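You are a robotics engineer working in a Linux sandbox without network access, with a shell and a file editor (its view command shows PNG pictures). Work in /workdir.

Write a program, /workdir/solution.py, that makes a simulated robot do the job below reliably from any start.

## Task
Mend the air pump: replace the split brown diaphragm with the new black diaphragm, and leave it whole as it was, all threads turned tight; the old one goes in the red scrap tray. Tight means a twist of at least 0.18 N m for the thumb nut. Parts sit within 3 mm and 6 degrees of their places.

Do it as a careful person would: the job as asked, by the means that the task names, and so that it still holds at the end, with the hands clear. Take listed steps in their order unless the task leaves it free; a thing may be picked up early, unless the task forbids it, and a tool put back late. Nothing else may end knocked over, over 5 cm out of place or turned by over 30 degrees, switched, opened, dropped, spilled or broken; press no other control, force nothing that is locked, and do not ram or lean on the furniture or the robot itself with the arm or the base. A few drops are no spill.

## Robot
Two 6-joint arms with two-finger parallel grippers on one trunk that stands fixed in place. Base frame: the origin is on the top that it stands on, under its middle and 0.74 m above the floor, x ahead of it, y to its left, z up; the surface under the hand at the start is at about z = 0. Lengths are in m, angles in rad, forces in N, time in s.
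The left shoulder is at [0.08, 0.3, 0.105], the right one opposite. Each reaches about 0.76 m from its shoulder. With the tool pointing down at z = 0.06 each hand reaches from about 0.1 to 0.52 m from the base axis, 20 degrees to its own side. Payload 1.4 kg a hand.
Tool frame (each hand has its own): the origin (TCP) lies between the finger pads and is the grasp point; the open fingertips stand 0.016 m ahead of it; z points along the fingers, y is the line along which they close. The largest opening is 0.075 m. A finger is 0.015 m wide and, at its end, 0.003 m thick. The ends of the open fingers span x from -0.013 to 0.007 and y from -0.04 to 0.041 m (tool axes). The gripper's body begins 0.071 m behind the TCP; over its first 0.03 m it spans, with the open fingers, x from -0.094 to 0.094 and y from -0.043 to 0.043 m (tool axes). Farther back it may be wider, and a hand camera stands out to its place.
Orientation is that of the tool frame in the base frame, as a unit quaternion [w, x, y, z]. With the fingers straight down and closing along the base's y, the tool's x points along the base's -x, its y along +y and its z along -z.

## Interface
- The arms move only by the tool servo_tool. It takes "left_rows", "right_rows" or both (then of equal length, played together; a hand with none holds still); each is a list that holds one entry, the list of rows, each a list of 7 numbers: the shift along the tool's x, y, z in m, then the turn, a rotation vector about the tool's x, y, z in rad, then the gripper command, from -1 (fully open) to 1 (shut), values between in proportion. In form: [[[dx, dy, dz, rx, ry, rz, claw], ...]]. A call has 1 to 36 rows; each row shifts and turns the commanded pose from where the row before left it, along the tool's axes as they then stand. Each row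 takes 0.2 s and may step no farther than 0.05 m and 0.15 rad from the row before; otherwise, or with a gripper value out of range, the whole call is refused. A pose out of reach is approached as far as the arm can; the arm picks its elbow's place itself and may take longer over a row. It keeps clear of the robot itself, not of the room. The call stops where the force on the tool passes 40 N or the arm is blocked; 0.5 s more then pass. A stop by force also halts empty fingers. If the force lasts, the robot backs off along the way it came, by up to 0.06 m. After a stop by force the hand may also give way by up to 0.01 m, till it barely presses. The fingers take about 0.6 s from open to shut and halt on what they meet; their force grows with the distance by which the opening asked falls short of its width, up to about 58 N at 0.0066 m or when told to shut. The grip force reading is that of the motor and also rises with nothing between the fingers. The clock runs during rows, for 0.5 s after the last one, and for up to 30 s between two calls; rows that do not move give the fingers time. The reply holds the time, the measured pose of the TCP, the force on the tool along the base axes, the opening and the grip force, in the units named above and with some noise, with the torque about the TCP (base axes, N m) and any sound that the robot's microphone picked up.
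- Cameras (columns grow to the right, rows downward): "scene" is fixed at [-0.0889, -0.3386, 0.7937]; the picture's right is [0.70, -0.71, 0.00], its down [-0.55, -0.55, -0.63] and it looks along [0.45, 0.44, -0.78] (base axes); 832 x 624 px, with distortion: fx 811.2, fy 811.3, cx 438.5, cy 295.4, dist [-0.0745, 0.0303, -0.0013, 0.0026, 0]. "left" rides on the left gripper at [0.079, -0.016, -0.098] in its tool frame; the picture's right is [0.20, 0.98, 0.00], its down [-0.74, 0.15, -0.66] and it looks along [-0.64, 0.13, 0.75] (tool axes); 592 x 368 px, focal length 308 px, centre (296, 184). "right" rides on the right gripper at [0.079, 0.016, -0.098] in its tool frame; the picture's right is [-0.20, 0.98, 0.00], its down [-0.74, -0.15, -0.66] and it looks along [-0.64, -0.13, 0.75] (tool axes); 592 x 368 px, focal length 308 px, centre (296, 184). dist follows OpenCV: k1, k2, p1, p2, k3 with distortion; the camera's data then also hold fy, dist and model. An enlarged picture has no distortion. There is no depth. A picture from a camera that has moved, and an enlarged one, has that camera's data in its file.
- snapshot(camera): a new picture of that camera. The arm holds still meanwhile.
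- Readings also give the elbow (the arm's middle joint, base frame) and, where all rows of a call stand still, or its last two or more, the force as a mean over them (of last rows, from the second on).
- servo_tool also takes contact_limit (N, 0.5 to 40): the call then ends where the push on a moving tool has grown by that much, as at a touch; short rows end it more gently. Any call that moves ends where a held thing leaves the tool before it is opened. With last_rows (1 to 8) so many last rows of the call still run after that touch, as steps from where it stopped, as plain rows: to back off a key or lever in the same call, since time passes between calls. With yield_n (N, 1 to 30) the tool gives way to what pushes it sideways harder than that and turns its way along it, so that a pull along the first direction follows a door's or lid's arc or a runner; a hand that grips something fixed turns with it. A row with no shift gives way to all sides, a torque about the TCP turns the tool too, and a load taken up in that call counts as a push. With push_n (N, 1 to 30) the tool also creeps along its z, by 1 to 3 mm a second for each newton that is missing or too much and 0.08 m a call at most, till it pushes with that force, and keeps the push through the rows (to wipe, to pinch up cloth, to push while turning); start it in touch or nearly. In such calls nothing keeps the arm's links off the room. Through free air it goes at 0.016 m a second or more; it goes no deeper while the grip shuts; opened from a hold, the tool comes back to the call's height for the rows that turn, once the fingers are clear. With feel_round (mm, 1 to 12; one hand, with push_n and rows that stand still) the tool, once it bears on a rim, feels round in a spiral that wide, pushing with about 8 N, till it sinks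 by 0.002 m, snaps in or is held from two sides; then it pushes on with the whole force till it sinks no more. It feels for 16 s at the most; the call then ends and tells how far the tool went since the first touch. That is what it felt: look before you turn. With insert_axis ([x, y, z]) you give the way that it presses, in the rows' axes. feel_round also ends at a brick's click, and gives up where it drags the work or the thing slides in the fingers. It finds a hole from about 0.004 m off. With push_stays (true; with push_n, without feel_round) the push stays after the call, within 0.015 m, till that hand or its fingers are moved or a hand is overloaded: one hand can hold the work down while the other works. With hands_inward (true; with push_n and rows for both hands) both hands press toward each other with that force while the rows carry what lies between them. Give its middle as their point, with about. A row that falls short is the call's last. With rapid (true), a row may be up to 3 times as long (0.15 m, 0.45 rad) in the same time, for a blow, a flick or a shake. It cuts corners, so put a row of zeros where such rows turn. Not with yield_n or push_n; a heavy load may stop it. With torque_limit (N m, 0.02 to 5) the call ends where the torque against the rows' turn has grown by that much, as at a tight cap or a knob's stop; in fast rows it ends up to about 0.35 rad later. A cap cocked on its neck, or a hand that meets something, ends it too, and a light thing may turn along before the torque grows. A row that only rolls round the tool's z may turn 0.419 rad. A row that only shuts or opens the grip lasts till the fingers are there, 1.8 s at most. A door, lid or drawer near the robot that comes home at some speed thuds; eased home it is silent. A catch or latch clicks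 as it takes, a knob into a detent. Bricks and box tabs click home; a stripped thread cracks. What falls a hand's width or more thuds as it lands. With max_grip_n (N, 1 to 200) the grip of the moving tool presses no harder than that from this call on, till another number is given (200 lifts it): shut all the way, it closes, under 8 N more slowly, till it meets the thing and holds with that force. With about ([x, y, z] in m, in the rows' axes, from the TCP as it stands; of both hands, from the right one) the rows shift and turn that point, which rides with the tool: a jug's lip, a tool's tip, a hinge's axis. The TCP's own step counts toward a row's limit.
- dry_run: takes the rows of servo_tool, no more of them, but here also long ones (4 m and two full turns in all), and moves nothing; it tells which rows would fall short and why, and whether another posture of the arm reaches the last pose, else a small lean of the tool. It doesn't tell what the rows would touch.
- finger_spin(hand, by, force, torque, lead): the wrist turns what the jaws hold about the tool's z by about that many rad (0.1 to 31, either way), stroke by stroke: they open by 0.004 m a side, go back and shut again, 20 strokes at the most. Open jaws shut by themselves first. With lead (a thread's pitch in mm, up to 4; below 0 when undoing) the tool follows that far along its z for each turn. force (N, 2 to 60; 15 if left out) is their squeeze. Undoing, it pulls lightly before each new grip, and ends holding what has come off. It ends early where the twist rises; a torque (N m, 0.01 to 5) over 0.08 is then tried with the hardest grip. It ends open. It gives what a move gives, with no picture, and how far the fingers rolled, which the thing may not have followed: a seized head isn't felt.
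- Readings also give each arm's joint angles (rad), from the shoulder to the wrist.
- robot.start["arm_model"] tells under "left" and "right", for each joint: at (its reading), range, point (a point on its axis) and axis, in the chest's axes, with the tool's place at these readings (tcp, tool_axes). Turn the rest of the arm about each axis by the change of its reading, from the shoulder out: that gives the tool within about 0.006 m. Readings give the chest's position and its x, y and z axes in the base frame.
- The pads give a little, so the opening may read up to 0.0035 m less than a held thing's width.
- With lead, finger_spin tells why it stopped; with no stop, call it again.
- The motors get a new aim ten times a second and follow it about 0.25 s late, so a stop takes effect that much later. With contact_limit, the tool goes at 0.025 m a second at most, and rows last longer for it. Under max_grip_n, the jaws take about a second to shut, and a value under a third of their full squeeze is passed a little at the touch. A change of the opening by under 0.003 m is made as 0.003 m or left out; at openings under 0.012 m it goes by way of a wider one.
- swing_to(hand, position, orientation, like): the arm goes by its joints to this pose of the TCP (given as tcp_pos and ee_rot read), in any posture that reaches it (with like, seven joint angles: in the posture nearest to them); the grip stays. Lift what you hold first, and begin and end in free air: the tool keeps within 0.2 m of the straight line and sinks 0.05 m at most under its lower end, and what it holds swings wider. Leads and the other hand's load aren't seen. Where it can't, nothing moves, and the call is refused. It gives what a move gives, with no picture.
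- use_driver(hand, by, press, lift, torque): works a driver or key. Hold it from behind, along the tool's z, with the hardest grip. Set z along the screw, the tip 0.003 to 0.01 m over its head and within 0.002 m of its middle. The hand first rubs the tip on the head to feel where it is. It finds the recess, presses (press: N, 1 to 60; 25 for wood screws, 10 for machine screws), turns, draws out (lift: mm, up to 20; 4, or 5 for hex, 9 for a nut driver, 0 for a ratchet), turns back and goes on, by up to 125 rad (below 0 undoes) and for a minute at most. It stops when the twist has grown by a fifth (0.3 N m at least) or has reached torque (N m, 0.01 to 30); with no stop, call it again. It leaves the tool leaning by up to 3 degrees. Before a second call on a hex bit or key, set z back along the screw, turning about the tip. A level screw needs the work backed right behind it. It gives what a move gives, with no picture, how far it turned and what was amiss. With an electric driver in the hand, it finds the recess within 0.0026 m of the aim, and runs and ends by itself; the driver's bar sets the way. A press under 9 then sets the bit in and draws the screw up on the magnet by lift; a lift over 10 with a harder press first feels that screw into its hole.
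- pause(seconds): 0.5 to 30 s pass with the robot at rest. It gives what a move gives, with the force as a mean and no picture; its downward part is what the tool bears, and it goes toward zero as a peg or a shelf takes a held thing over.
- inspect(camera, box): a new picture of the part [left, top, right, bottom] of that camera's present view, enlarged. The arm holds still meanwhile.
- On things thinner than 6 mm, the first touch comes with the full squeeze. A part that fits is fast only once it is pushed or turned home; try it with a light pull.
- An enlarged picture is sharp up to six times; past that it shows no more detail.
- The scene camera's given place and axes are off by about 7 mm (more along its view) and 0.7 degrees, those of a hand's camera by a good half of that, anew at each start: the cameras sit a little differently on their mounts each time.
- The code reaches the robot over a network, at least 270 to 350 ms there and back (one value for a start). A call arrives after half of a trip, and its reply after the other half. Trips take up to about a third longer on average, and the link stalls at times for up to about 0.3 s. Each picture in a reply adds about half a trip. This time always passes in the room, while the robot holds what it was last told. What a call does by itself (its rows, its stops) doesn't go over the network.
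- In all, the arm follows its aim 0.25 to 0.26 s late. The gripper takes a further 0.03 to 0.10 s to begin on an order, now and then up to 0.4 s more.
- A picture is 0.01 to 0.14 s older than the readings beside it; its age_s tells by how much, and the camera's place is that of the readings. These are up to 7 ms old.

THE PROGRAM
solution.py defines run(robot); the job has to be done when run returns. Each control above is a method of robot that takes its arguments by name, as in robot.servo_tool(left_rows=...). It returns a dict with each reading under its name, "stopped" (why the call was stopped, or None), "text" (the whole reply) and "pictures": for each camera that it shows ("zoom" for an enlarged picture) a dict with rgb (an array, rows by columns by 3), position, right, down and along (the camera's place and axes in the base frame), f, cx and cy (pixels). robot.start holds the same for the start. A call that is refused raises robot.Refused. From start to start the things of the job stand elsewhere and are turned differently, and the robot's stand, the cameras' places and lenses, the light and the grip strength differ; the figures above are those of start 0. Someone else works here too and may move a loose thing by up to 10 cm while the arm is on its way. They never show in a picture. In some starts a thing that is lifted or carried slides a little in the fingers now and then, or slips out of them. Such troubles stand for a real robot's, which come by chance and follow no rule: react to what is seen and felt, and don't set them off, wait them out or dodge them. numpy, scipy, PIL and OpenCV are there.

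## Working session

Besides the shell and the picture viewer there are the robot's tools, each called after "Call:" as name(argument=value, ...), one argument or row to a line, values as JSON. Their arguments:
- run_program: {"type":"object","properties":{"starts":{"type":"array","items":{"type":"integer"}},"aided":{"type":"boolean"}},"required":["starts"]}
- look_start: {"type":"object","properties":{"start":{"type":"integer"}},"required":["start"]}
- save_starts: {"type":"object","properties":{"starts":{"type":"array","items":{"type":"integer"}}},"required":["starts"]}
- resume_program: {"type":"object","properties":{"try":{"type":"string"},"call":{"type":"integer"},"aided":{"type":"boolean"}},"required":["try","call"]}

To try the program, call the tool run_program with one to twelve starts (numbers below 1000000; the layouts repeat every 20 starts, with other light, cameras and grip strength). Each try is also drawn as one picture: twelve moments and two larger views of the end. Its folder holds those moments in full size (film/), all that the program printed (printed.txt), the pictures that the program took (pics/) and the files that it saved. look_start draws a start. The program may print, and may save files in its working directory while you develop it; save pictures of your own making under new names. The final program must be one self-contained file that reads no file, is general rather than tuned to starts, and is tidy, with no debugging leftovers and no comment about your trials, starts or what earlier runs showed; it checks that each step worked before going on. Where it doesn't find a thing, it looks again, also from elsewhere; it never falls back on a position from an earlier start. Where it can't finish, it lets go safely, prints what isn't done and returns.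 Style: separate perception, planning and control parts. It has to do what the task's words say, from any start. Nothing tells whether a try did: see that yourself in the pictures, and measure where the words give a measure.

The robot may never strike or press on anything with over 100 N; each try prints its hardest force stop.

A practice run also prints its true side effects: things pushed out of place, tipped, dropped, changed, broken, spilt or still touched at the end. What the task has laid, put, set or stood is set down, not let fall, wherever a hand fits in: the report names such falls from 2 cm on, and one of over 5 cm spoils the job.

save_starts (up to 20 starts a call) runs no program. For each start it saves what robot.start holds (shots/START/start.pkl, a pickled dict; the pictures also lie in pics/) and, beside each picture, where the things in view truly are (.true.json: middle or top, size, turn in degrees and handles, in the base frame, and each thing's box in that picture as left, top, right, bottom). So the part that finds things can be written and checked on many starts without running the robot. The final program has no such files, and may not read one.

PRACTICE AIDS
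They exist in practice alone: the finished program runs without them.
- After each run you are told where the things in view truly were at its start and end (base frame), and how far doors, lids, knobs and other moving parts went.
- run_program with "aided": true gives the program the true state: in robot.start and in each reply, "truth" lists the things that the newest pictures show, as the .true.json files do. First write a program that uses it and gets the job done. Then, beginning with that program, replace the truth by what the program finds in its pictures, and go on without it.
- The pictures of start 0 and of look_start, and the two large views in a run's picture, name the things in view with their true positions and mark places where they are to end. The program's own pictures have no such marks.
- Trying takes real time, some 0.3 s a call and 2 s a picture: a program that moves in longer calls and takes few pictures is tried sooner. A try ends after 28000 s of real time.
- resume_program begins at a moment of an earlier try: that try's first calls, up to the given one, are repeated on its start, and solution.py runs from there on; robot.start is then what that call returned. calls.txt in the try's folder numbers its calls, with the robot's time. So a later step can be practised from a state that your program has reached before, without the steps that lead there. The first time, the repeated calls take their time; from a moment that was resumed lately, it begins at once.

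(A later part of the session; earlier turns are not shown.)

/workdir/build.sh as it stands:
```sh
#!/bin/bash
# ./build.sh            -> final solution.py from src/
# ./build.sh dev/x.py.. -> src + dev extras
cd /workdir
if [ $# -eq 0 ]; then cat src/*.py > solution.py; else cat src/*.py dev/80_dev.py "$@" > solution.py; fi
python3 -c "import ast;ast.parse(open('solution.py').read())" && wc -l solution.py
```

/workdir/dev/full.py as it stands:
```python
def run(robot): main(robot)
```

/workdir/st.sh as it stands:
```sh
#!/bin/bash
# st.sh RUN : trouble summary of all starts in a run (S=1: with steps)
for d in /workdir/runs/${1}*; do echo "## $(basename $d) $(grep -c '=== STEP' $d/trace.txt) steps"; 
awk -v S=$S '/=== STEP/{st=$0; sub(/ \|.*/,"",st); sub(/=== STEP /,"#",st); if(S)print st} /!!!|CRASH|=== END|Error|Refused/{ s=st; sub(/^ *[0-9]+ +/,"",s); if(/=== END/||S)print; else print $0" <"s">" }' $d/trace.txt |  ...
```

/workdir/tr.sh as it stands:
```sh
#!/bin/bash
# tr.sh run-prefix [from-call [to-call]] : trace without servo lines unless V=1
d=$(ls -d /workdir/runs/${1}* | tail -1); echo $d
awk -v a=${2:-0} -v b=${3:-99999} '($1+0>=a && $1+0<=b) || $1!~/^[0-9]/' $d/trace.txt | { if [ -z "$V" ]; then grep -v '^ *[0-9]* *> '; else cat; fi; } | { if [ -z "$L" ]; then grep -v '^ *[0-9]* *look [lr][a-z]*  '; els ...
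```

```bash
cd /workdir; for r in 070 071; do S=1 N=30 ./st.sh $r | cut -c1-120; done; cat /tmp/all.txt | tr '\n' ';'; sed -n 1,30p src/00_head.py
```

```text
## 070_start111 2 steps
 480 #15 find old diaphragm
 491 #16 put old diaphragm in scrap tray
 568 === END UNDONE fit new diaphragm real 838s cpu 37s sim 1096s
## 071_start94 1 steps
 552 #18 fit cover
 621 === END UNDONE screw on and tighten thumb nut 1 real 1066s cpu 13s sim 1219s
0 ok 48s picks 7 ;1 ok 41s picks 7 ;2 ok 39s picks 7 ;3 ok 38s picks 7 ;4 ok 37s picks 7 ;5 ok 44s picks 8 ;6 ok 43s picks 8 ;7 ok 35s picks 7 ;8 ok 34s picks 7 ;9 ok 43s picks 8 ;10 ok 44s picks 7 ;11 ok 50s picks 9 ;12 ok 32s picks 7 ;13 ok 51s picks 9 ;14 ok 36s picks 7 ;15 ok 38s picks 7 ;16 ok 37s picks 7 ;17 ok 34s picks 7 ;18 ok 34s picks 7 ;19 ok 33s picks 7 ;"""Mend the air pump: swap its split diaphragm for the new one and close it up again.

The grid printed on the project board serves as a calibration plate. Every picture is registered
to it, which tells where a hand truly is, and the parts are found by fitting their edges.
"""
import re
from bisect import insort
from collections import Counter
from copy import copy
from dataclasses import dataclass, replace
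from functools import cache, cached_property, partial
from itertools import dropwhile, groupby, islice, product

import cv2
import numpy as np
from numpy.linalg import inv, norm
from scipy.spatial import ConvexHull, cKDTree
from scipy.spatial.transform import Rotation

MM = 0.001
DEG = np.pi / 180
UP = np.array([0.0, 0.0, 1.0])
ZERO = np.zeros(3)


class Trouble(Exception):
    """A step has not worked."""


class Lost(Trouble):
```

```bash
cd /workdir && ./build.sh dev/full.py && mkdir -p ck && cat src/*.py > ck/src_072.py
```

```text
2823 solution.py
```

Call:
run_program(
  starts=[132,133,134,135,136,137,138,139,140,141,142,143],
  aided=false,
)

```text
start 132: the program ran to its end; ended at 1262 s after 540 calls; force stops 0; side effects: none; picture: runs/072_start132/film.png
truly, at the start (base frame, m): air pump chassis middle [0.357, -0.276, 0.043], turned -61.0 degrees; air pump cover middle [0.357, -0.276, 0.049], turned -61.0 degrees; thumb nut middle [0.325, -0.219, 0.075], turned -61.0 degrees; thumb nut middle [0.389, -0.334, 0.075], turned -61.0 degrees; orange towel middle [0.439, 0.269, 0.022], its own corners [[0.529, 0.28, 0.003], [0.446, 0.369, 0.003], [0.355, 0.38, 0.022], [0.358, 0.141, 0.005]], 30% lying open; grey project board middle [0.354, -0.224, 0.005], turned -91.0 degrees; red scrap tray middle [0.291, -0.438, 0.02], turned -91.0 degrees; air pump leaflet middle [0.632, -0.148, 0.133], turned -86.0 degrees; small project board middle [0.455, 0.215, -0.29], turned -90.0 degrees; blue project board middle [0.505, -0.23, -0.29], turned -90.0 degrees
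truly, at the end (base frame, m): air pump chassis middle [0.356, -0.277, 0.043], turned -61.0 degrees; magnet arm middle [0.433, -0.435, 0.014], turned 89.0 degrees; air pump cover middle [0.436, -0.134, 0.027], turned 90.0 degrees; thumb nut middle [0.354, -0.134, 0.017], turned 18.0 degrees; thumb nut middle [0.272, -0.162, 0.017], turned 110.0 degrees; split brown diaphragm middle [0.35, -0.267, 0.044], turned -61.0 degrees; scrap top [0.291, -0.438, 0.013], turned -91.0 degrees; red scrap tray middle [0.291, -0.438, 0.02], turned -91.0 degrees; orange towel middle [0.439, 0.269, 0.022], its own corners [[0.529, 0.28, 0.003], [0.446, 0.369, 0.003], [0.355, 0.38, 0.022], [0.358, 0.141, 0.005]], 30% lying open; grey project board middle [0.354, -0.224, 0.005], turned -91.0 degrees

start 133: the program ran to its end; ended at 1769 s after 920 calls; force stops 0; side effects: none; picture: runs/072_start133/film.png
truly, at the start (base frame, m): air pump chassis middle [0.232, 0.058, 0.043], turned -112.0 degrees; air pump cover middle [0.232, 0.058, 0.049], turned -112.0 degrees; new black diaphragm middle [0.144, 0.306, 0.01], turned -122.0 degrees; thumb nut middle [0.256, 0.119, 0.075], turned -112.0 degrees; thumb nut middle [0.207, -0.003, 0.075], turned -112.0 degrees; scrap top [0.239, -0.111, 0.013], turned -93.0 degrees; grey project board middle [0.31, 0.101, 0.005], turned -93.0 degrees; air pump leaflet middle [0.585, 0.1, 0.133], turned -90.0 degrees; red scrap tray middle [0.239, -0.111, 0.02], turned -93.0 degrees; orange towel middle [0.389, 0.569, 0.022], its own corners [[0.479, 0.58, 0.003], [0.396, 0.669, 0.003], [0.305, 0.68, 0.022], [0.308, 0.441, 0.005]], 30% lying open; cream laundry basket middle [0.54, -0.635, 0.045], turned 90.0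 degrees; teal t-shirt middle [0.544, -0.658, 0.046], its own corners (two of the hem, then the upper outer ends) [[0.662, -0.655, 0.007], [0.533, -0.676, 0.005], [0.63, -0.528, 0.006], [0.622, -0.722, 0.005]], the middle of its top edge [0.428, -0.627, 0.007], 13% lying open
truly, at the end (base frame, m): air pump chassis middle [0.231, 0.058, 0.043], turned -114.0 degrees; air pump cover middle [0.231, 0.058, 0.049], turned -114.0 degrees; thumb nut middle [0.258, 0.118, 0.075], turned -40.0 degrees; thumb nut middle [0.204, -0.002, 0.075], turned 63.0 degrees; split brown diaphragm middle [0.239, -0.109, 0.026], turned -123.0 degrees; orange towel middle [0.389, 0.569, 0.022], its own corners [[0.479, 0.58, 0.003], [0.396, 0.669, 0.003], [0.305, 0.68, 0.022], [0.308, 0.441, 0.005]], 30% lying open; folded teal t-shirt middle [0.129, -0.669, 0.029], turned -89.0 degrees; folded teal t-shirt middle [0.146, -0.664, 0.009], turned -91.0 degrees; red scrap tray middle [0.239, -0.111, 0.02], turned -93.0 degrees; cream laundry basket middle [0.54, -0.635, 0.045], turned 90.0 degrees; grey project board middle [0.31, 0.101, 0.005], turned -93.0 degrees; teal t-shirt middle [0.544, -0.658, 0.046], its own corners (two of the hem, then the upper outer ends) [[0.662, -0.655, 0.007], [0.533, -0.676, 0.005], [0.63, -0.528, 0.006], [0.622, -0.722, 0.005]], the middle of its top edge [0.428, -0.627, 0.007], 13% lying open

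start 134: the program ran to its end; ended at 1811 s after 934 calls; force stops 0; side effects: none; picture: runs/072_start134/film.png
truly, at the start (base frame, m): air pump chassis middle [0.281, 0.095, 0.043], turned -94.0 degrees; air pump cover middle [0.281, 0.095, 0.049], turned -94.0 degrees; new black diaphragm middle [0.197, 0.262, 0.022], turned 57.0 degrees; thumb nut middle [0.286, 0.161, 0.075], turned -94.0 degrees; thumb nut middle [0.277, 0.03, 0.075], turned -94.0 degrees; scrap top [0.25, -0.115, 0.013], turned -89.0 degrees; air pump leaflet middle [0.582, 0.153, 0.133], turned -87.0 degrees; grey project board middle [0.308, 0.1, 0.005], turned -89.0 degrees; red scrap tray middle [0.25, -0.115, 0.02], turned -89.0 degrees; orange towel middle [0.389, 0.569, 0.022], its own corners [[0.479, 0.58, 0.003], [0.396, 0.669, 0.003], [0.305, 0.68, 0.022], [0.308, 0.441, 0.005]], 30% lying open; cream laundry basket middle [0.54, -0.635, 0.045], turned 90.0 degrees; teal t-shirt middle [0.544, -0.658, 0.046], its own corners (two of the hem, then the upper outer ends) [[0.662, -0.655, 0.007], [0.533, -0.676, 0.005], [0.63, -0.528, 0.006], [0.622, -0.722, 0.005]], the middle of its top edge [0.428, -0.627, 0.007], 13% lying open
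truly, at the end (base frame, m): air pump chassis middle [0.279, 0.097, 0.043], turned -96.0 degrees; air pump cover middle [0.279, 0.097, 0.049], turned -95.0 degrees; thumb nut middle [0.286, 0.163, 0.075], turned -72.0 degrees; thumb nut middle [0.272, 0.032, 0.075], turned 92.0 degrees; split brown diaphragm middle [0.248, -0.114, 0.026], turned 15.0 degrees; scrap top [0.25, -0.115, 0.013], turned -89.0 degrees; orange towel middle [0.389, 0.569, 0.022], its own corners [[0.479, 0.58, 0.003], [0.396, 0.669, 0.003], [0.305, 0.68, 0.022], [0.308, 0.441, 0.005]], 30% lying open; folded teal t-shirt middle [0.129, -0.669, 0.029], turned -89.0 degrees; folded teal t-shirt middle [0.146, -0.664, 0.009], turned -91.0 degrees; red scrap tray middle [0.25, -0.115, 0.02], turned -89.0 degrees; cream laundry basket middle [0.54, -0.635, 0.045], turned 90.0 degrees; grey project board middle [0.308, 0.101, 0.005], turned -89.0 degrees; teal t-shirt middle [0.544, -0.658, 0.046], its own corners (two of the hem, then the upper outer ends) [[0.662, -0.655, 0.007], [0.533, -0.676, 0.005], [0.63, -0.528, 0.006], [0.622, -0.722, 0.005]], the middle of its top edge [0.428, -0.627, 0.007], 13% lying open

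start 135: the program ran to its end; ended at 1677 s after 868 calls; force stops 0; side effects: none; picture: runs/072_start135/film.png
truly, at the start (base frame, m): air pump chassis middle [0.284, 0.029, 0.043], turned -108.0 degrees; air pump cover middle [0.284, 0.029, 0.049], turned -108.0 degrees; new black diaphragm middle [0.274, 0.278, 0.022], turned -151.0 degrees; thumb nut middle [0.305, 0.091, 0.075], turned -108.0 degrees; thumb nut middle [0.263, -0.034, 0.075], turned -108.0 degrees; scrap top [0.26, -0.115, 0.013], turned -90.0 degrees; grey project board middle [0.32, 0.1, 0.005], turned -90.0 degrees; red scrap tray middle [0.26, -0.115, 0.02], turned -90.0 degrees; orange towel middle [0.389, 0.569, 0.022], its own corners [[0.479, 0.58, 0.003], [0.396, 0.669, 0.003], [0.305, 0.68, 0.022], [0.308, 0.441, 0.005]], 30% lying open; air pump leaflet middle [0.577, 0.027, 0.133], turned -90.0 degrees; cream laundry basket middle [0.54, -0.635, 0.045], turned 90.0 degrees; teal t-shirt middle [0.544, -0.658, 0.046], its own corners (two of the hem, then the upper outer ends) [[0.662, -0.655, 0.007], [0.533, -0.676, 0.005], [0.63, -0.528, 0.006], [0.622, -0.722, 0.005]], the middle of its top edge [0.428, -0.627, 0.007], 13% lying open
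truly, at the end (base frame, m): air pump chassis middle [0.283, 0.03, 0.043], turned -109.0 degrees; air pump cover middle [0.283, 0.03, 0.049], turned -108.0 degrees; thumb nut middle [0.304, 0.092, 0.075], turned -109.0 degrees; thumb nut middle [0.262, -0.033, 0.075], turned 102.0 degrees; split brown diaphragm middle [0.259, -0.117, 0.026], turned 0.0 degrees; scrap top [0.26, -0.115, 0.013], turned -90.0 degrees; folded teal t-shirt middle [0.129, -0.669, 0.029], turned -89.0 degrees; folded teal t-shirt middle [0.146, -0.664, 0.009], turned -91.0 degrees; red scrap tray middle [0.26, -0.115, 0.02], turned -90.0 degrees; cream laundry basket middle [0.54, -0.635, 0.045], turned 90.0 degrees; teal t-shirt middle [0.544, -0.658, 0.046], its own corners (two of the hem, then the upper outer ends) [[0.662, -0.655, 0.007], [0.533, -0.676, 0.005], [0.63, -0.528, 0.006], [0.622, -0.722, 0.005]], the middle of its top edge [0.428, -0.627, 0.007], 13% lying open; grey project board middle [0.32, 0.1, 0.005], turned -90.0 degrees

start 136: the program ran to its end; ended at 2306 s after 1199 calls; force stops 0; side effects: none; picture: runs/072_start136/film.png
truly, at the start (base frame, m): air pump chassis middle [0.303, 0.057, 0.043], turned -136.0 degrees; air pump cover middle [0.303, 0.057, 0.049], turned -136.0 degrees; new black diaphragm middle [0.237, 0.281, 0.022], turned 68.0 degrees; thumb nut middle [0.351, 0.103, 0.075], turned -136.0 degrees; thumb nut middle [0.256, 0.011, 0.075], turned -136.0 degrees; scrap top [0.243, -0.14, 0.013], turned -91.0 degrees; red scrap tray middle [0.243, -0.14, 0.02], turned -91.0 degrees; grey project board middle [0.305, 0.074, 0.005], turned -91.0 degrees; orange towel middle [0.389, 0.569, 0.022], its own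 corners [[0.479, 0.58, 0.003], [0.396, 0.669, 0.003], [0.305, 0.68, 0.022], [0.308, 0.441, 0.005]], 30% lying open; air pump leaflet middle [0.58, 0.048, 0.133], turned -88.0 degrees; cream laundry basket middle [0.54, -0.635, 0.045], turned 90.0 degrees; teal t-shirt middle [0.544, -0.658, 0.046], its own corners (two of the hem, then the upper outer ends) [[0.662, -0.655, 0.007], [0.533, -0.676, 0.005], [0.63, -0.528, 0.006], [0.622, -0.722, 0.005]], the middle of its top edge [0.428, -0.627, 0.007], 13% lying open
truly, at the end (base frame, m): air pump chassis middle [0.294, 0.065, 0.043], turned -145.0 degrees; air pump cover middle [0.295, 0.066, 0.049], turned -145.0 degrees; thumb nut middle [0.348, 0.104, 0.075], turned 28.0 degrees; thumb nut middle [0.24, 0.027, 0.075], turned -60.0 degrees; split brown diaphragm middle [0.244, -0.141, 0.026], turned -136.0 degrees; scrap top [0.243, -0.14, 0.013], turned -91.0 degrees; orange towel middle [0.386, 0.569, 0.021], its own corners [[0.479, 0.58, 0.003], [0.396, 0.669, 0.003], [0.302, 0.683, 0.019], [0.298, 0.444, 0.005]], 32% lying open; red scrap tray middle [0.243, -0.14, 0.02], turned -91.0 degrees; folded teal t-shirt middle [0.129, -0.669, 0.029], turned -89.0 degrees; folded teal t-shirt middle [0.146, -0.664, 0.009], turned -91.0 degrees; cream laundry basket middle [0.54, -0.635, 0.045], turned 90.0 degrees; teal t-shirt middle [0.544, -0.658, 0.046], its own corners (two of the hem, then the upper outer ends) [[0.662, -0.655, 0.007], [0.533, -0.676, 0.005], [0.63, -0.528, 0.006], [0.622, -0.722, 0.005]], the middle of its top edge [0.428, -0.627, 0.007], 13% lying open; grey project board middle [0.306, 0.075, 0.005], turned -91.0 degrees

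start 137: the program ran to its end; ended at 1470 s after 793 calls; force stops 0; side effects: none; picture: runs/072_start137/film.png
truly, at the start (base frame, m): air pump chassis middle [0.312, -0.188, 0.043], turned -67.0 degrees; air pump cover middle [0.312, -0.188, 0.049], turned -67.0 degrees; new black diaphragm middle [0.197, 0.061, 0.022], turned -8.0 degrees; thumb nut middle [0.285, -0.127, 0.075], turned -67.0 degrees; thumb nut middle [0.338, -0.249, 0.075], turned -67.0 degrees; scrap top [0.266, -0.376, 0.013], turned -88.0 degrees; orange towel middle [0.389, 0.319, 0.022], its own corners [[0.479, 0.33, 0.003], [0.396, 0.419, 0.003], [0.305, 0.43, 0.022], [0.308, 0.191, 0.005]], 30% lying open; red scrap tray middle [0.266, -0.376, 0.02], turned -88.0 degrees; grey project board middle [0.32, -0.159, 0.005], turned -88.0 degrees; air pump leaflet middle [0.585, -0.17, 0.133], turned -90.0 degrees
truly, at the end (base frame, m): air pump chassis middle [0.31, -0.188, 0.043], turned -68.0 degrees; magnet arm middle [0.31, -0.186, 0.052], turned -67.0 degrees; air pump cover middle [0.312, -0.188, 0.049], turned -68.0 degrees; thumb nut middle [0.286, -0.127, 0.075], turned -72.0 degrees; thumb nut middle [0.334, -0.249, 0.075], turned -67.0 degrees; split brown diaphragm middle [0.266, -0.373, 0.026], turned -149.0 degrees; scrap top [0.266, -0.376, 0.013], turned -88.0 degrees; red scrap tray middle [0.266, -0.376, 0.02], turned -88.0 degrees; orange towel middle [0.389, 0.319, 0.022], its own corners [[0.479, 0.33, 0.003], [0.396, 0.419, 0.003], [0.305, 0.43, 0.022], [0.308, 0.191, 0.005]], 30% lying open; grey project board middle [0.321, -0.159, 0.005], turned -88.0 degrees

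start 138: the program ran to its end; ended at 1496 s after 835 calls; force stops 0; side effects: none; picture: runs/072_start138/film.png
truly, at the start (base frame, m): air pump chassis middle [0.367, 0.12, 0.043], turned -91.0 degrees; air pump cover middle [0.367, 0.12, 0.049], turned -91.0 degrees; new black diaphragm middle [0.292, 0.271, 0.022], turned -94.0 degrees; thumb nut middle [0.369, 0.186, 0.075], turned -91.0 degrees; thumb nut middle [0.365, 0.054, 0.075], turned -91.0 degrees; scrap top [0.257, -0.089, 0.013], turned 66.0 degrees; orange towel middle [0.439, 0.519, 0.022], its own corners [[0.529, 0.53, 0.003], [0.446, 0.619, 0.003], [0.355, 0.63, 0.022], [0.358, 0.391, 0.005]], 30% lying open; grey project board middle [0.37, 0.051, 0.005], turned -90.0 degrees; red scrap tray middle [0.257, -0.089, 0.02], turned 66.0 degrees; air pump leaflet middle [0.639, -0.001, 0.133], turned -89.0 degrees; cream laundry basket middle [0.59, -0.685, 0.045], turned 90.0 degrees
truly, at the end (base frame, m): air pump chassis middle [0.366, 0.12, 0.043], turned -93.0 degrees; air pump cover middle [0.366, 0.12, 0.049], turned -94.0 degrees; thumb nut middle [0.369, 0.186, 0.075], turned -98.0 degrees; thumb nut middle [0.362, 0.054, 0.075], turned 128.0 degrees; split brown diaphragm middle [0.257, -0.09, 0.026], turned -129.0 degrees; scrap top [0.259, -0.092, 0.013], turned 66.0 degrees; orange towel middle [0.439, 0.519, 0.022], its own corners [[0.529, 0.53, 0.003], [0.446, 0.619, 0.003], [0.355, 0.63, 0.022], [0.358, 0.391, 0.005]], 30% lying open; folded teal t-shirt middle [0.179, -0.719, 0.029], turned -89.0 degrees; folded teal t-shirt middle [0.196, -0.714, 0.009], turned -91.0 degrees; red scrap tray middle [0.259, -0.092, 0.02], turned 66.0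 degrees

start 139: the program ran to its end; ended at 770 s after 401 calls; force stops 0; side effects: none; picture: runs/072_start139/film.png
truly, at the start (base frame, m): air pump chassis middle [0.314, -0.209, 0.043], turned -32.0 degrees; air pump cover middle [0.314, -0.209, 0.049], turned -32.0 degrees; new black diaphragm middle [0.25, 0.045, 0.022], turned 38.0 degrees; thumb nut middle [0.259, -0.174, 0.075], turned -32.0 degrees; thumb nut middle [0.37, -0.245, 0.075], turned -32.0 degrees; scrap top [0.261, -0.416, 0.013], turned -88.0 degrees; orange towel middle [0.389, 0.269, 0.022], its own corners [[0.479, 0.28, 0.003], [0.396, 0.369, 0.003], [0.305, 0.38, 0.022], [0.308, 0.141, 0.005]], 30% lying open; grey project board middle [0.313, -0.199, 0.005], turned -88.0 degrees; air pump leaflet middle [0.583, -0.185, 0.133], turned -91.0 degrees; red scrap tray middle [0.261, -0.416, 0.02], turned -88.0 degrees
truly, at the end (base frame, m): air pump chassis middle [0.313, -0.214, 0.043], turned -29.0 degrees; magnet arm middle [0.262, -0.293, 0.014], turned -28.0 degrees; air pump cover middle [0.336, -0.079, 0.027], turned -28.0 degrees; new black diaphragm middle [0.25, 0.044, 0.022], turned 38.0 degrees; thumb nut middle [0.374, -0.347, 0.017], turned -21.0 degrees; thumb nut middle [0.203, -0.114, 0.017], turned 110.0 degrees; split brown diaphragm middle [0.302, -0.208, 0.045], turned -45.0 degrees; scrap top [0.261, -0.416, 0.013], turned -88.0 degrees; grey project board middle [0.313, -0.2, 0.005], turned -88.0 degrees; red scrap tray middle [0.261, -0.416, 0.02], turned -88.0 degrees; air pump leaflet middle [0.583, -0.185, 0.133], turned -91.0 degrees

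start 140: the program ran to its end; ended at 1528 s after 820 calls; force stops 0; side effects: none; picture: runs/072_start140/film.png
truly, at the start (base frame, m): air pump chassis middle [0.308, 0.07, 0.043], turned -110.0 degrees; air pump cover middle [0.308, 0.07, 0.049], turned -110.0 degrees; new black diaphragm middle [0.266, 0.217, 0.022], turned -105.0 degrees; thumb nut middle [0.33, 0.132, 0.075], turned -110.0 degrees; thumb nut middle [0.285, 0.008, 0.075], turned -110.0 degrees; red scrap tray middle [0.29, -0.181, 0.02], turned -92.0 degrees; orange towel middle [0.439, 0.519, 0.022], its own corners [[0.529, 0.53, 0.003], [0.446, 0.619, 0.003], [0.355, 0.63, 0.022], [0.358, 0.391, 0.005]], 30% lying open; grey project board middle [0.358, 0.032, 0.005], turned -92.0 degrees; air pump leaflet middle [0.638, 0.029, 0.133], turned -93.0 degrees; cream laundry basket middle [0.59, -0.685, 0.045], turned 90.0 degrees
truly, at the end (base frame, m): air pump chassis middle [0.305, 0.071, 0.043], turned -111.0 degrees; air pump cover middle [0.306, 0.072, 0.049], turned -111.0 degrees; thumb nut middle [0.329, 0.133, 0.075], turned 66.0 degrees; thumb nut middle [0.281, 0.01, 0.075], turned -69.0 degrees; split brown diaphragm middle [0.29, -0.167, 0.026], turned -2.0 degrees; scrap top [0.29, -0.181, 0.013], turned -92.0 degrees; orange towel middle [0.439, 0.519, 0.022], its own corners [[0.529, 0.53, 0.003], [0.446, 0.619, 0.003], [0.355, 0.63, 0.022], [0.358, 0.391, 0.005]], 30% lying open; folded teal t-shirt middle [0.179, -0.719, 0.029], turned -89.0 degrees; folded teal t-shirt middle [0.196, -0.714, 0.009], turned -91.0 degrees; red scrap tray middle [0.29, -0.181, 0.02], turned -92.0 degrees

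start 141: the program ran to its end; ended at 1605 s after 846 calls; force stops 0; side effects: none; picture: runs/072_start141/film.png
truly, at the start (base frame, m): air pump chassis middle [0.298, 0.072, 0.043], turned -58.0 degrees; air pump cover middle [0.298, 0.072, 0.049], turned -58.0 degrees; new black diaphragm middle [0.214, 0.23, 0.022], turned -55.0 degrees; thumb nut middle [0.263, 0.128, 0.075], turned -58.0 degrees; thumb nut middle [0.333, 0.016, 0.075], turned -58.0 degrees; scrap top [0.248, -0.079, 0.013], turned 4.0 degrees; grey project board middle [0.32, 0.081, 0.005], turned -89.0 degrees; red scrap tray middle [0.248, -0.079, 0.02], turned 4.0 degrees; orange towel middle [0.389, 0.569, 0.022], its own corners [[0.479, 0.58, 0.003], [0.396, 0.669, 0.003], [0.305, 0.68, 0.022], [0.308, 0.441, 0.005]], 30% lying open; air pump leaflet middle [0.593, 0.025, 0.133], turned -91.0 degrees; cream laundry basket middle [0.54, -0.635, 0.045], turned 90.0 degrees; teal t-shirt middle [0.544, -0.658, 0.046], its own corners (two of the hem, then the upper outer ends) [[0.662, -0.655, 0.007], [0.533, -0.676, 0.005], [0.63, -0.528, 0.006], [0.622, -0.722, 0.005]], the middle of its top edge [0.428, -0.627, 0.007], 13% lying open
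truly, at the end (base frame, m): air pump chassis middle [0.294, 0.076, 0.043], turned -59.0 degrees; air pump cover middle [0.295, 0.077, 0.049], turned -59.0 degrees; thumb nut middle [0.261, 0.133, 0.075], turned -57.0 degrees; thumb nut middle [0.328, 0.02, 0.075], turned 165.0 degrees; split brown diaphragm middle [0.251, -0.078, 0.026], turned 79.0 degrees; scrap top [0.248, -0.079, 0.013], turned 4.0 degrees; orange towel middle [0.389, 0.569, 0.022], its own corners [[0.479, 0.58, 0.003], [0.396, 0.669, 0.003], [0.305, 0.68, 0.022], [0.308, 0.441, 0.005]], 30% lying open; folded teal t-shirt middle [0.129, -0.669, 0.029], turned -89.0 degrees; folded teal t-shirt middle [0.146, -0.664, 0.009], turned -91.0 degrees; red scrap tray middle [0.248, -0.079, 0.02], turned 4.0 degrees; cream laundry basket middle [0.54, -0.635, 0.045], turned 90.0 degrees; teal t-shirt middle [0.544, -0.658, 0.046], its own corners (two of the hem, then the upper outer ends) [[0.662, -0.655, 0.007], [0.533, -0.676, 0.005], [0.63, -0.528, 0.006], [0.622, -0.722, 0.005]], the middle of its top edge [0.428, -0.627, 0.007], 13% lying open; grey project board middle [0.32, 0.082, 0.005], turned -89.0 degrees

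start 142: the program ran to its end; ended at 1714 s after 933 calls; force stops 0; side effects: none; picture: runs/072_start142/film.png
truly, at the start (base frame, m): air pump chassis middle [0.35, 0.086, 0.043], turned -98.0 degrees; air pump cover middle [0.35, 0.086, 0.049], turned -98.0 degrees; new black diaphragm middle [0.257, 0.3, 0.022], turned -3.0 degrees; thumb nut middle [0.36, 0.151, 0.075], turned -98.0 degrees; thumb nut middle [0.341, 0.021, 0.075], turned -98.0 degrees; scrap top [0.258, -0.116, 0.013], turned -88.0 degrees; grey project board middle [0.31, 0.101, 0.005], turned -88.0 degrees; red scrap tray middle [0.258, -0.116, 0.02], turned -88.0 degrees; air pump leaflet middle [0.588, 0.095, 0.133], turned -90.0 degrees; orange towel middle [0.389, 0.569, 0.022], its own corners [[0.479, 0.58, 0.003], [0.396, 0.669, 0.003], [0.305, 0.68, 0.022], [0.308, 0.441, 0.005]], 30% lying open; cream laundry basket middle [0.54, -0.635, 0.045], turned 90.0 degrees; teal t-shirt middle [0.544, -0.658, 0.046], its own corners (two of the hem, then the upper outer ends) [[0.662, -0.655, 0.007], [0.533, -0.676, 0.005], [0.63, -0.528, 0.006], [0.622, -0.722, 0.005]], the middle of its top edge [0.428, -0.627, 0.007], 13% lying open
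truly, at the end (base frame, m): air pump chassis middle [0.351, 0.082, 0.043], turned -102.0 degrees; air pump cover middle [0.351, 0.082, 0.049], turned -103.0 degrees; thumb nut middle [0.365, 0.147, 0.075], turned 56.0 degrees; thumb nut middle [0.337, 0.018, 0.075], turned -97.0 degrees; split brown diaphragm middle [0.258, -0.115, 0.026], turned -133.0 degrees; scrap top [0.258, -0.116, 0.013], turned -88.0 degrees; orange towel middle [0.389, 0.569, 0.022], its own corners [[0.479, 0.58, 0.003], [0.396, 0.669, 0.003], [0.305, 0.68, 0.022], [0.308, 0.441, 0.005]], 30% lying open; folded teal t-shirt middle [0.129, -0.669, 0.029], turned -89.0 degrees; folded teal t-shirt middle [0.146, -0.664, 0.009], turned -91.0 degrees; red scrap tray middle [0.258, -0.116, 0.02], turned -88.0 degrees; cream laundry basket middle [0.54, -0.635, 0.045], turned 90.0 degrees; teal t-shirt middle [0.544, -0.658, 0.046], its own corners (two of the hem, then the upper outer ends) [[0.662, -0.655, 0.007], [0.533, -0.676, 0.005], [0.63, -0.528, 0.006], [0.622, -0.722, 0.005]], the middle of its top edge [0.428, -0.627, 0.007], 13% lying open; grey project board middle [0.31, 0.101, 0.005], turned -88.0 degrees

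start 143: the program ran to its end; ended at 1558 s after 849 calls; force stops 0; side effects: none; picture: runs/072_start143/film.png
truly, at the start (base frame, m): air pump chassis middle [0.277, 0.054, 0.043], turned -70.0 degrees; air pump cover middle [0.277, 0.054, 0.049], turned -70.0 degrees; new black diaphragm middle [0.218, 0.329, 0.022], turned 43.0 degrees; thumb nut middle [0.255, 0.116, 0.075], turned -70.0 degrees; thumb nut middle [0.299, -0.008, 0.075], turned -70.0 degrees; scrap top [0.26, -0.115, 0.013], turned -90.0 degrees; grey project board middle [0.32, 0.1, 0.005], turned -90.0 degrees; red scrap tray middle [0.26, -0.115, 0.02], turned -90.0 degrees; air pump leaflet middle [0.585, 0.1, 0.133], turned -90.0 degrees; orange towel middle [0.389, 0.569, 0.022], its own corners [[0.479, 0.58, 0.003], [0.396, 0.669, 0.003], [0.305, 0.68, 0.022], [0.308, 0.441, 0.005]], 30% lying open; cream laundry basket middle [0.54, -0.635, 0.045], turned 90.0 degrees; teal t-shirt middle [0.544, -0.658, 0.046], its own corners (two of the hem, then the upper outer ends) [[0.662, -0.655, 0.007], [0.533, -0.676, 0.005], [0.63, -0.528, 0.006], [0.622, -0.722, 0.005]], the middle of its top edge [0.428, -0.627, 0.007], 13% lying open
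truly, at the end (base frame, m): air pump chassis middle [0.278, 0.054, 0.043], turned -70.0 degrees; air pump cover middle [0.279, 0.054, 0.049], turned -70.0 degrees; thumb nut middle [0.256, 0.116, 0.075], turned -18.0 degrees; thumb nut middle [0.3, -0.008, 0.075], turned 137.0 degrees; split brown diaphragm middle [0.26, -0.114, 0.026], turned 31.0 degrees; orange towel middle [0.389, 0.569, 0.022], its own corners [[0.479, 0.58, 0.003], [0.396, 0.669, 0.003], [0.305, 0.68, 0.022], [0.308, 0.441, 0.005]], 30% lying open; folded teal t-shirt middle [0.129, -0.669, 0.029], turned -89.0 degrees; folded teal t-shirt middle [0.146, -0.664, 0.009], turned -91.0 degrees; red scrap tray middle [0.26, -0.115, 0.02], turned -90.0 degrees; cream laundry basket middle [0.54, -0.635, 0.045], turned 90.0 degrees; teal t-shirt middle [0.544, -0.658, 0.046], its own corners (two of the hem, then the upper outer ends) [[0.662, -0.655, 0.007], [0.533, -0.676, 0.005], [0.63, -0.528, 0.006], [0.622, -0.722, 0.005]], the middle of its top edge [0.428, -0.627, 0.007], 13% lying open; grey project board middle [0.32, 0.1, 0.005], turned -90.0 degrees
```

```bash
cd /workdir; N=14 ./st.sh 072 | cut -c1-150
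```

```text
## 072_start132 28 steps
 331 pump is not to be seen where it was. <#9 put old diaphragm in scrap tray>
 354 pump is not to be seen where it was. <#11 put old diaphragm in scrap tray>
 377 pump is not to be seen where it was. <#13 put old diaphragm in scrap tray>
 400 pump is not to be seen where it was. <#15 put old diaphragm in scrap tray>
 423 pump is not to be seen where it was. <#17 put old diaphragm in scrap tray>
 446 pump is not to be seen where it was. <#19 put old diaphragm in scrap tray>
 469 pump is not to be seen where it was. <#21 put old diaphragm in scrap tray>
 492 pump is not to be seen where it was. <#23 put old diaphragm in scrap tray>
 515 pump is not to be seen where it was. <#25 put old diaphragm in scrap tray>
 538 pump is not to be seen where it was. <#27 put old diaphragm in scrap tray>
 540 === END UNDONE find pump real 1497s cpu 240s sim 1261s
## 072_start133 24 steps
 552 something is between fingers of left hand. <#15 screw on and tighten thumb nut 1>
 577 thumb nut 1 has slipped out of left hand. <#17 screw on and tighten thumb nut 1>
 920 === END DONE real 2181s cpu 217s sim 1769s
## 072_start134 18 steps
 934 === END DONE real 2264s cpu 232s sim 1811s
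## 072_start135 18 steps
 868 === END DONE real 2103s cpu 204s sim 1677s
## 072_start136 34 steps
 319 lever has slipped out of left hand. <#8 take off lever>
 518 cover does not go onto its pins. <#14 fit cover>
 519 cover has slipped out of left hand. <#15 fit cover>
 547 right hand does not get to its place (it falls short). <#17 stand cover in a free place>
 585 cover is not to be seen where it was. <#19 stand cover in a free place>
 683 pump has moved. <#23 fit cover>
1199 === END DONE real 2872s cpu 325s sim 2305s
## 072_start137 20 steps
 464 something is between fingers of right hand. <#13 screw on and tighten thumb nut 1>
 793 === END DONE real 1893s cpu 160s sim 1470s
## 072_start138 18 steps
 835 === END DONE real 1901s cpu 152s sim 1496s
## 072_start139 19 steps
 351 right hand does not get to its place (it falls short). <#9 put old diaphragm in scrap tray>
 354 there is no clear way for right hand. <#10 put old diaphragm in scrap tray>
 356 there is no clear way for right hand. <#11 put old diaphragm in scrap tray>
 397 there is no clear way for right hand. <#12 put old diaphragm in scrap tray>
 398 there is no clear way for right hand. <#13 put old diaphragm in scrap tray>
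 398 there is no clear way for right hand. <#14 put old diaphragm in scrap tray>
 398 there is no clear way for right hand. <#15 put old diaphragm in scrap tray>
 398 there is no clear way for right hand. <#16 put old diaphragm in scrap tray>
 398 there is no clear way for right hand. <#17 put old diaphragm in scrap tray>
 398 there is no clear way for right hand. <#18 put old diaphragm in scrap tray>
 398 there is no clear way for right hand. <#18 put old diaphragm in scrap tray>
 398 there is no clear way for right hand. <#18 put old diaphragm in scrap tray>
 398 there is no clear way for right hand. <#18 put old diaphragm in scrap tray>
 401 there is no clear way for right hand. <#18 put old diaphragm in scrap tray>
## 072_start140 20 steps
 482 something is between fingers of left hand. <#13 screw on and tighten thumb nut 1>
 820 === END DONE real 1898s cpu 158s sim 1528s
## 072_start141 19 steps
 846 === END DONE real 2082s cpu 194s sim 1605s
## 072_start142 22 steps
 299 thumb nut 2 has slipped out of left hand. <#6 take off thumb nut 2>
 407 new diaphragm is not to be seen where it was. <#11 fit new diaphragm>
 459 new diaphragm does not go onto its pins. <#13 fit new diaphragm>
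 933 === END DONE real 2164s cpu 187s sim 1714s
## 072_start143 20 steps
 483 something is between fingers of left hand. <#13 screw on and tighten thumb nut 1>
 849 === END DONE real 1995s cpu 179s sim 1558s
```

```bash
cd /workdir && V=1 L=1 ./tr.sh 072_start132 305 356 | grep -v leads | cut -c1-190
```

```text
/workdir/runs/072_start132
 305 > dry every row is in reach
 305 plan lever -> transfer right c1.6 reach c0.2 (365.0,-263.1,47.4) y-59.0 t3.9 tool[-59. 3.9 0.] 
 305 pick lever transfer right c1.6 reach c0.2 (365.0,-263.1,47.4) y-59.0 t3.9 tool[-59. 3.9 0.]
 305 approach right lever (373.4,-277.0,64.3) y121.0 t176.1
 306 > r 1r [371. -301. 120.3] F [-0.5 -0.3 0.] Mz 0.02 gap 36.2 
 307 > r 33r [359. -287.6 114.2] F [-0.5 0.5 -0.6] Mz 0.0 gap 33.2 
 308 look right [371. -276.3 114.1] [-58.4 3.6 -0.1] innov [-0.6 -0. 0.1 -0.1 -0.1 0.2]
 308 confirm pump L0.80 S0.77 n300 v0.45 (366.9,-265.5,9.0) y-58.9 t0.0 d [0.2 0. 0.1]
 308 seated lever L0.99 S0.85 n133 [-0.1 -0.2 0.3 -0.1 4.7 -0.1]
 309 > r 3r [361. -288.8 87.4] F [-4.8 1.9 -0.5] Mz -0.03 gap 33.2 
 310 look right [373. -277. 86.6] [-59.1 4.6 -0.1] innov [-1.6 0.3 -0.8 -0.1 0.2 0.1]
 310 confirm pump L0.82 S0.78 n319 v0.45 (366.8,-265.5,9.0) y-58.9 t0.0 d [-0. -0. -0.]
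 310 seated lever L0.99 S0.87 n167 [-0.1 -0.2 -0.3 -0.1 5.5 -0.2]
 311 > r 2r [360.6 -289.4 64.] F [1.7 -0.3 1.4] Mz -0.01 gap 33.2 
 312 look right [372.7 -277.8 63.7] [-59.3 5.2 -0.4] innov [-1.4 -0. 0.1 -0. 0.2 -0.]
 312 confirm pump L0.81 S0.76 n327 v0.41 (366.8,-265.4,9.0) y-58.9 t0.0 d [-0.1 0. 0.]
 312 seated lever L0.99 S0.87 n199 [-0.1 -0.1 0.2 -0.3 4.6 0.]
 313 > r 1r max_grip_n=20 [360.4 -289.3 62.3] F [0.1 0.1 -0.1] Mz -0.03 gap 17.6 
 314 look right [372.8 -277.4 61.9] [-59.4 5.8 -0.2] innov [-1.1 0.1 0.2 -0.1 0. 0.]
 315 > r 6r [359.7 -288.7 95.6] F [-3.7 1.4 -2.5] Mz -0.05 gap 17.6 
 316 look right [372.7 -278. 96.6] [-59.4 5.8 -0.4] innov [0. -0.9 1.6 0. -0.1 -0.2] load [-0.2 -1.6 35.1]
 316 held lever gap17.6 [15.5 -0.2 16.2] L0.69 S0.90 n127 [-0.2 0.2 -0.5 0.2] | slip L0.74 S0.86 n119 [-0.4 0. 0.3 1.5]
 316 reach_for right -> reach c1.4 (451.7,-419.8,9.0) y91.8 t0.0 tool[91.5 1.1 0.4] 
 316 set_down right reach c1.4 (451.7,-419.8,9.0) y91.8 t0.0 tool[91.5 1.1 0.4] 0.025
 317 > r 34r [435.7 -418. 50.2] F [-2. 0.7 -0.7] Mz 0.01 gap 17.6 
 318 look right [450.9 -403.4 51.] [91.5 0.9 0.3] innov [-0.8 1.3 -0.9 -0.1 0. -0.] load [178.1 -7. -11.4]
 318 held lever gap17.6 [15.5 -0.2 16.2] L0.94 S0.89 n127 [-0.2 0. -0. 0.2] | slip L0.95 S0.90 n125 [-0.5 0. 0.4 0.]
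 319 > r 2r [435.3 -418.4 29.] F [-0.2 0.7 1.] Mz 0.01 gap 17.6 
 320 > r 2r [435.1 -419.6 24.1] F [4.7 -0.8 3.1] Mz 0.08 gap 17.6 
 321 > r 1r [432.3 -418.9 24.3] F [-0.7 -0.3 3.1] Mz -0.02 gap 33.6 
 322 > r 3r [434.5 -419.1 46.8] F [-0.1 -0.1 -0.7] Mz -0.01 gap 33.6 
 323 > r 1r [432.1 -419.3 54.8] F [3.3 -0.1 -1.1] Mz 0.0 gap 33.6 
 324 look right [447.3 -405.1 56.1] [91.3 1.5 0.6] innov [-1.3 -0.2 -0.7 -0. 0.1 -0.]
 324 confirm lever L0.94 S0.89 n161 v1.00 (451.1,-420.1,9.0) y91.4 t0.0 d [-0.6 -0.3 -0.4]
 324 === STEP 9 put the old diaphragm in the scrap tray | real 774s cpu 72s sim 600s
 324 pull_off 
 325 > r 24r [212.1 -458.4 179.9] F [0. -0.4 -0.5] Mz 0.0 gap 33.6 
 326 > l 1r [279. 296.4 174.4] F [0.1 0.3 0.] Mz -0.01 gap 43.6 
 327 > r 1r [211.9 -458.5 179.9] F [-0.1 0.4 -0.2] Mz 0.01 gap 43.6 
 328 > dry every row is in reach
 328 fits_both hold left [-33. 18. 22.] [21.9 10. -41.] transfer right c0.5 reach c0.0 (360.6,-255.1,31.0) y-118.9 t0.0 tool[-118.9 10. 0.] -> True 
 328 hold_down hold left [-33. 18. 22.] [21.9 10. -41.]
 329 > l 1r max_grip_n=10 [279. 296.8 174.5] F [-0.7 -0.9 0.4] Mz 0.01 gap 0.0 
 330 > l 19r [378.9 -215.8 94.8] F [0.3 -1.1 0.9] Mz -0.01 gap 0.0 
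 331 look left [343.2 -211.7 95.4] [22.6 8. -42.5] innov [-21.3 4.9 -4.6 -0.4 -1.9 0.7]
 331 confirm pump L0.15 S0.06 n39 v0.99 BAD (365.8,-264.9,9.0) y-58.9 t0.0 d [-1. 0.6 -0.]
 331 !!! Trouble: the pump is not to be seen where it was.
 331 === STEP 10 find the pump | real 802s cpu 78s sim 623s
 331 make_safe 
 332 > l 2r [379.4 -215.9 105.4] F [-1.5 2.5 -1.1] Mz -0.01 gap 0.0 
 333 > l 19r [279.7 296.8 165.1] F [0.5 -0.5 0.6] Mz 0.03 gap 0.0 
 334 > r 24r [339.9 -301. 118.4] F [-0.9 -0.2 -1.4] Mz 0.0 gap 43.6 
 335 look right [349.7 -292.8 120.7] [59.5 0.2 -0.1] innov [-1.1 -0.2 0.4 0. -0. -0.1]
 336 > r 17r [327.7 -265. 121.6] F [2.6 -1.5 0.3] Mz 0.04 gap 43.6 
 337 look right [337.6 -255.6 122.3] [-14.4 -0.2 0.3] innov [-0.8 0. 0.1 -0.1 0.1 0.1]
 338 > r 21r [385.3 -340.5 118.8] F [-1.9 0.5 -0.4] Mz -0.01 gap 43.6 
 339 look right [396.4 -328.8 121.2] [74.7 0.3 0.2] innov [-1.2 1.2 0.4 -0.1 0.1 -0.]
 340 > r 17r [362.5 -313.7 120.2] F [-0.9 0.6 -1.] Mz 0.03 gap 43.6 
 341 look right [373.6 -302.2 121.4] [0.6 -0.1 0.3] innov [-1.1 -0.2 0.1 0.3 -0.1 0.3]
 341 examine pump [371. -268. 9.]
 342 > r 13r [346.4 -303.3 118.] F [1.9 -0.3 0.8] Mz 0.03 gap 43.6 
 343 look right [356.2 -294.7 119.7] [59.3 0.3 0.2] innov [-1.2 -0.2 -0.3 0. 0.2 -0.3]
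 345 > r 17r [330.2 -269.7 120.5] F [0.5 0.9 0.] Mz -0.05 gap 43.6 
 346 look right [340. -259.7 121.3] [-14.4 -0. 0.3] innov [-1.1 0.4 0.2 -0.1 0.1 0.2]
 347 search pump -> L0.82 S0.76 n797 v0.92 (366.5,-265.5,9.0) y-58.9 t0.0 [2.2s]
 347 === STEP 11 put the old diaphragm in the scrap tray | real 863s cpu 90s sim 670s
 347 pull_off 
 348 > r 13r [210.3 -456.5 178.6] F [-0.2 0.1 1.1] Mz 0.0 gap 43.6 
 349 > l 1r [278.9 297.4 164.7] F [-0.5 0. 1.2] Mz 0.02 gap 44.4 
 350 > r 1r [210.3 -456.5 178.5] F [0.7 0.3 0.9] Mz -0.02 gap 43.6 
 351 > dry every row is in reach
 351 fits_both hold left [-33. 18. 22.] [21.2 10. -41.] transfer right c0.5 reach c0.0 (360.3,-255.3,31.0) y-118.9 t0.0 tool[-118.9 10. 0.] -> True 
 351 hold_down hold left [-33. 18. 22.] [21.2 10. -41.]
 352 > l 1r max_grip_n=10 [278.5 297.9 164.2] F [0.8 -0.2 -0.1] Mz 0.0 gap 0.0 
 353 > l 19r [398.4 -219.6 97.2] F [-9.1 8.2 -2.7] Mz 0.02 gap 0.0 
 354 look left [361.5 -215.9 97.3] [21.1 9.7 -41.4] innov [-1.3 0.3 -0.3 0. -0.4 -0.]
 354 confirm pump L0.21 S0.08 n48 v1.00 BAD (367.7,-265.3,9.0) y-57.9 t0.0 d [1.2 0.3 1.]
 354 !!! Trouble: the pump is not to be seen where it was.
 354 === STEP 12 find the pump | real 890s cpu 96s sim 694s
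 354 make_safe 
 355 > l 2r [397.9 -220.4 109.5] F [-3.5 3.3 -0.1] Mz -0.01 gap 0.0 
 356 > l 19r [281.7 297.5 166.4] F [0.8 -0.2 0.6] Mz -0.02 gap 0.0 
```

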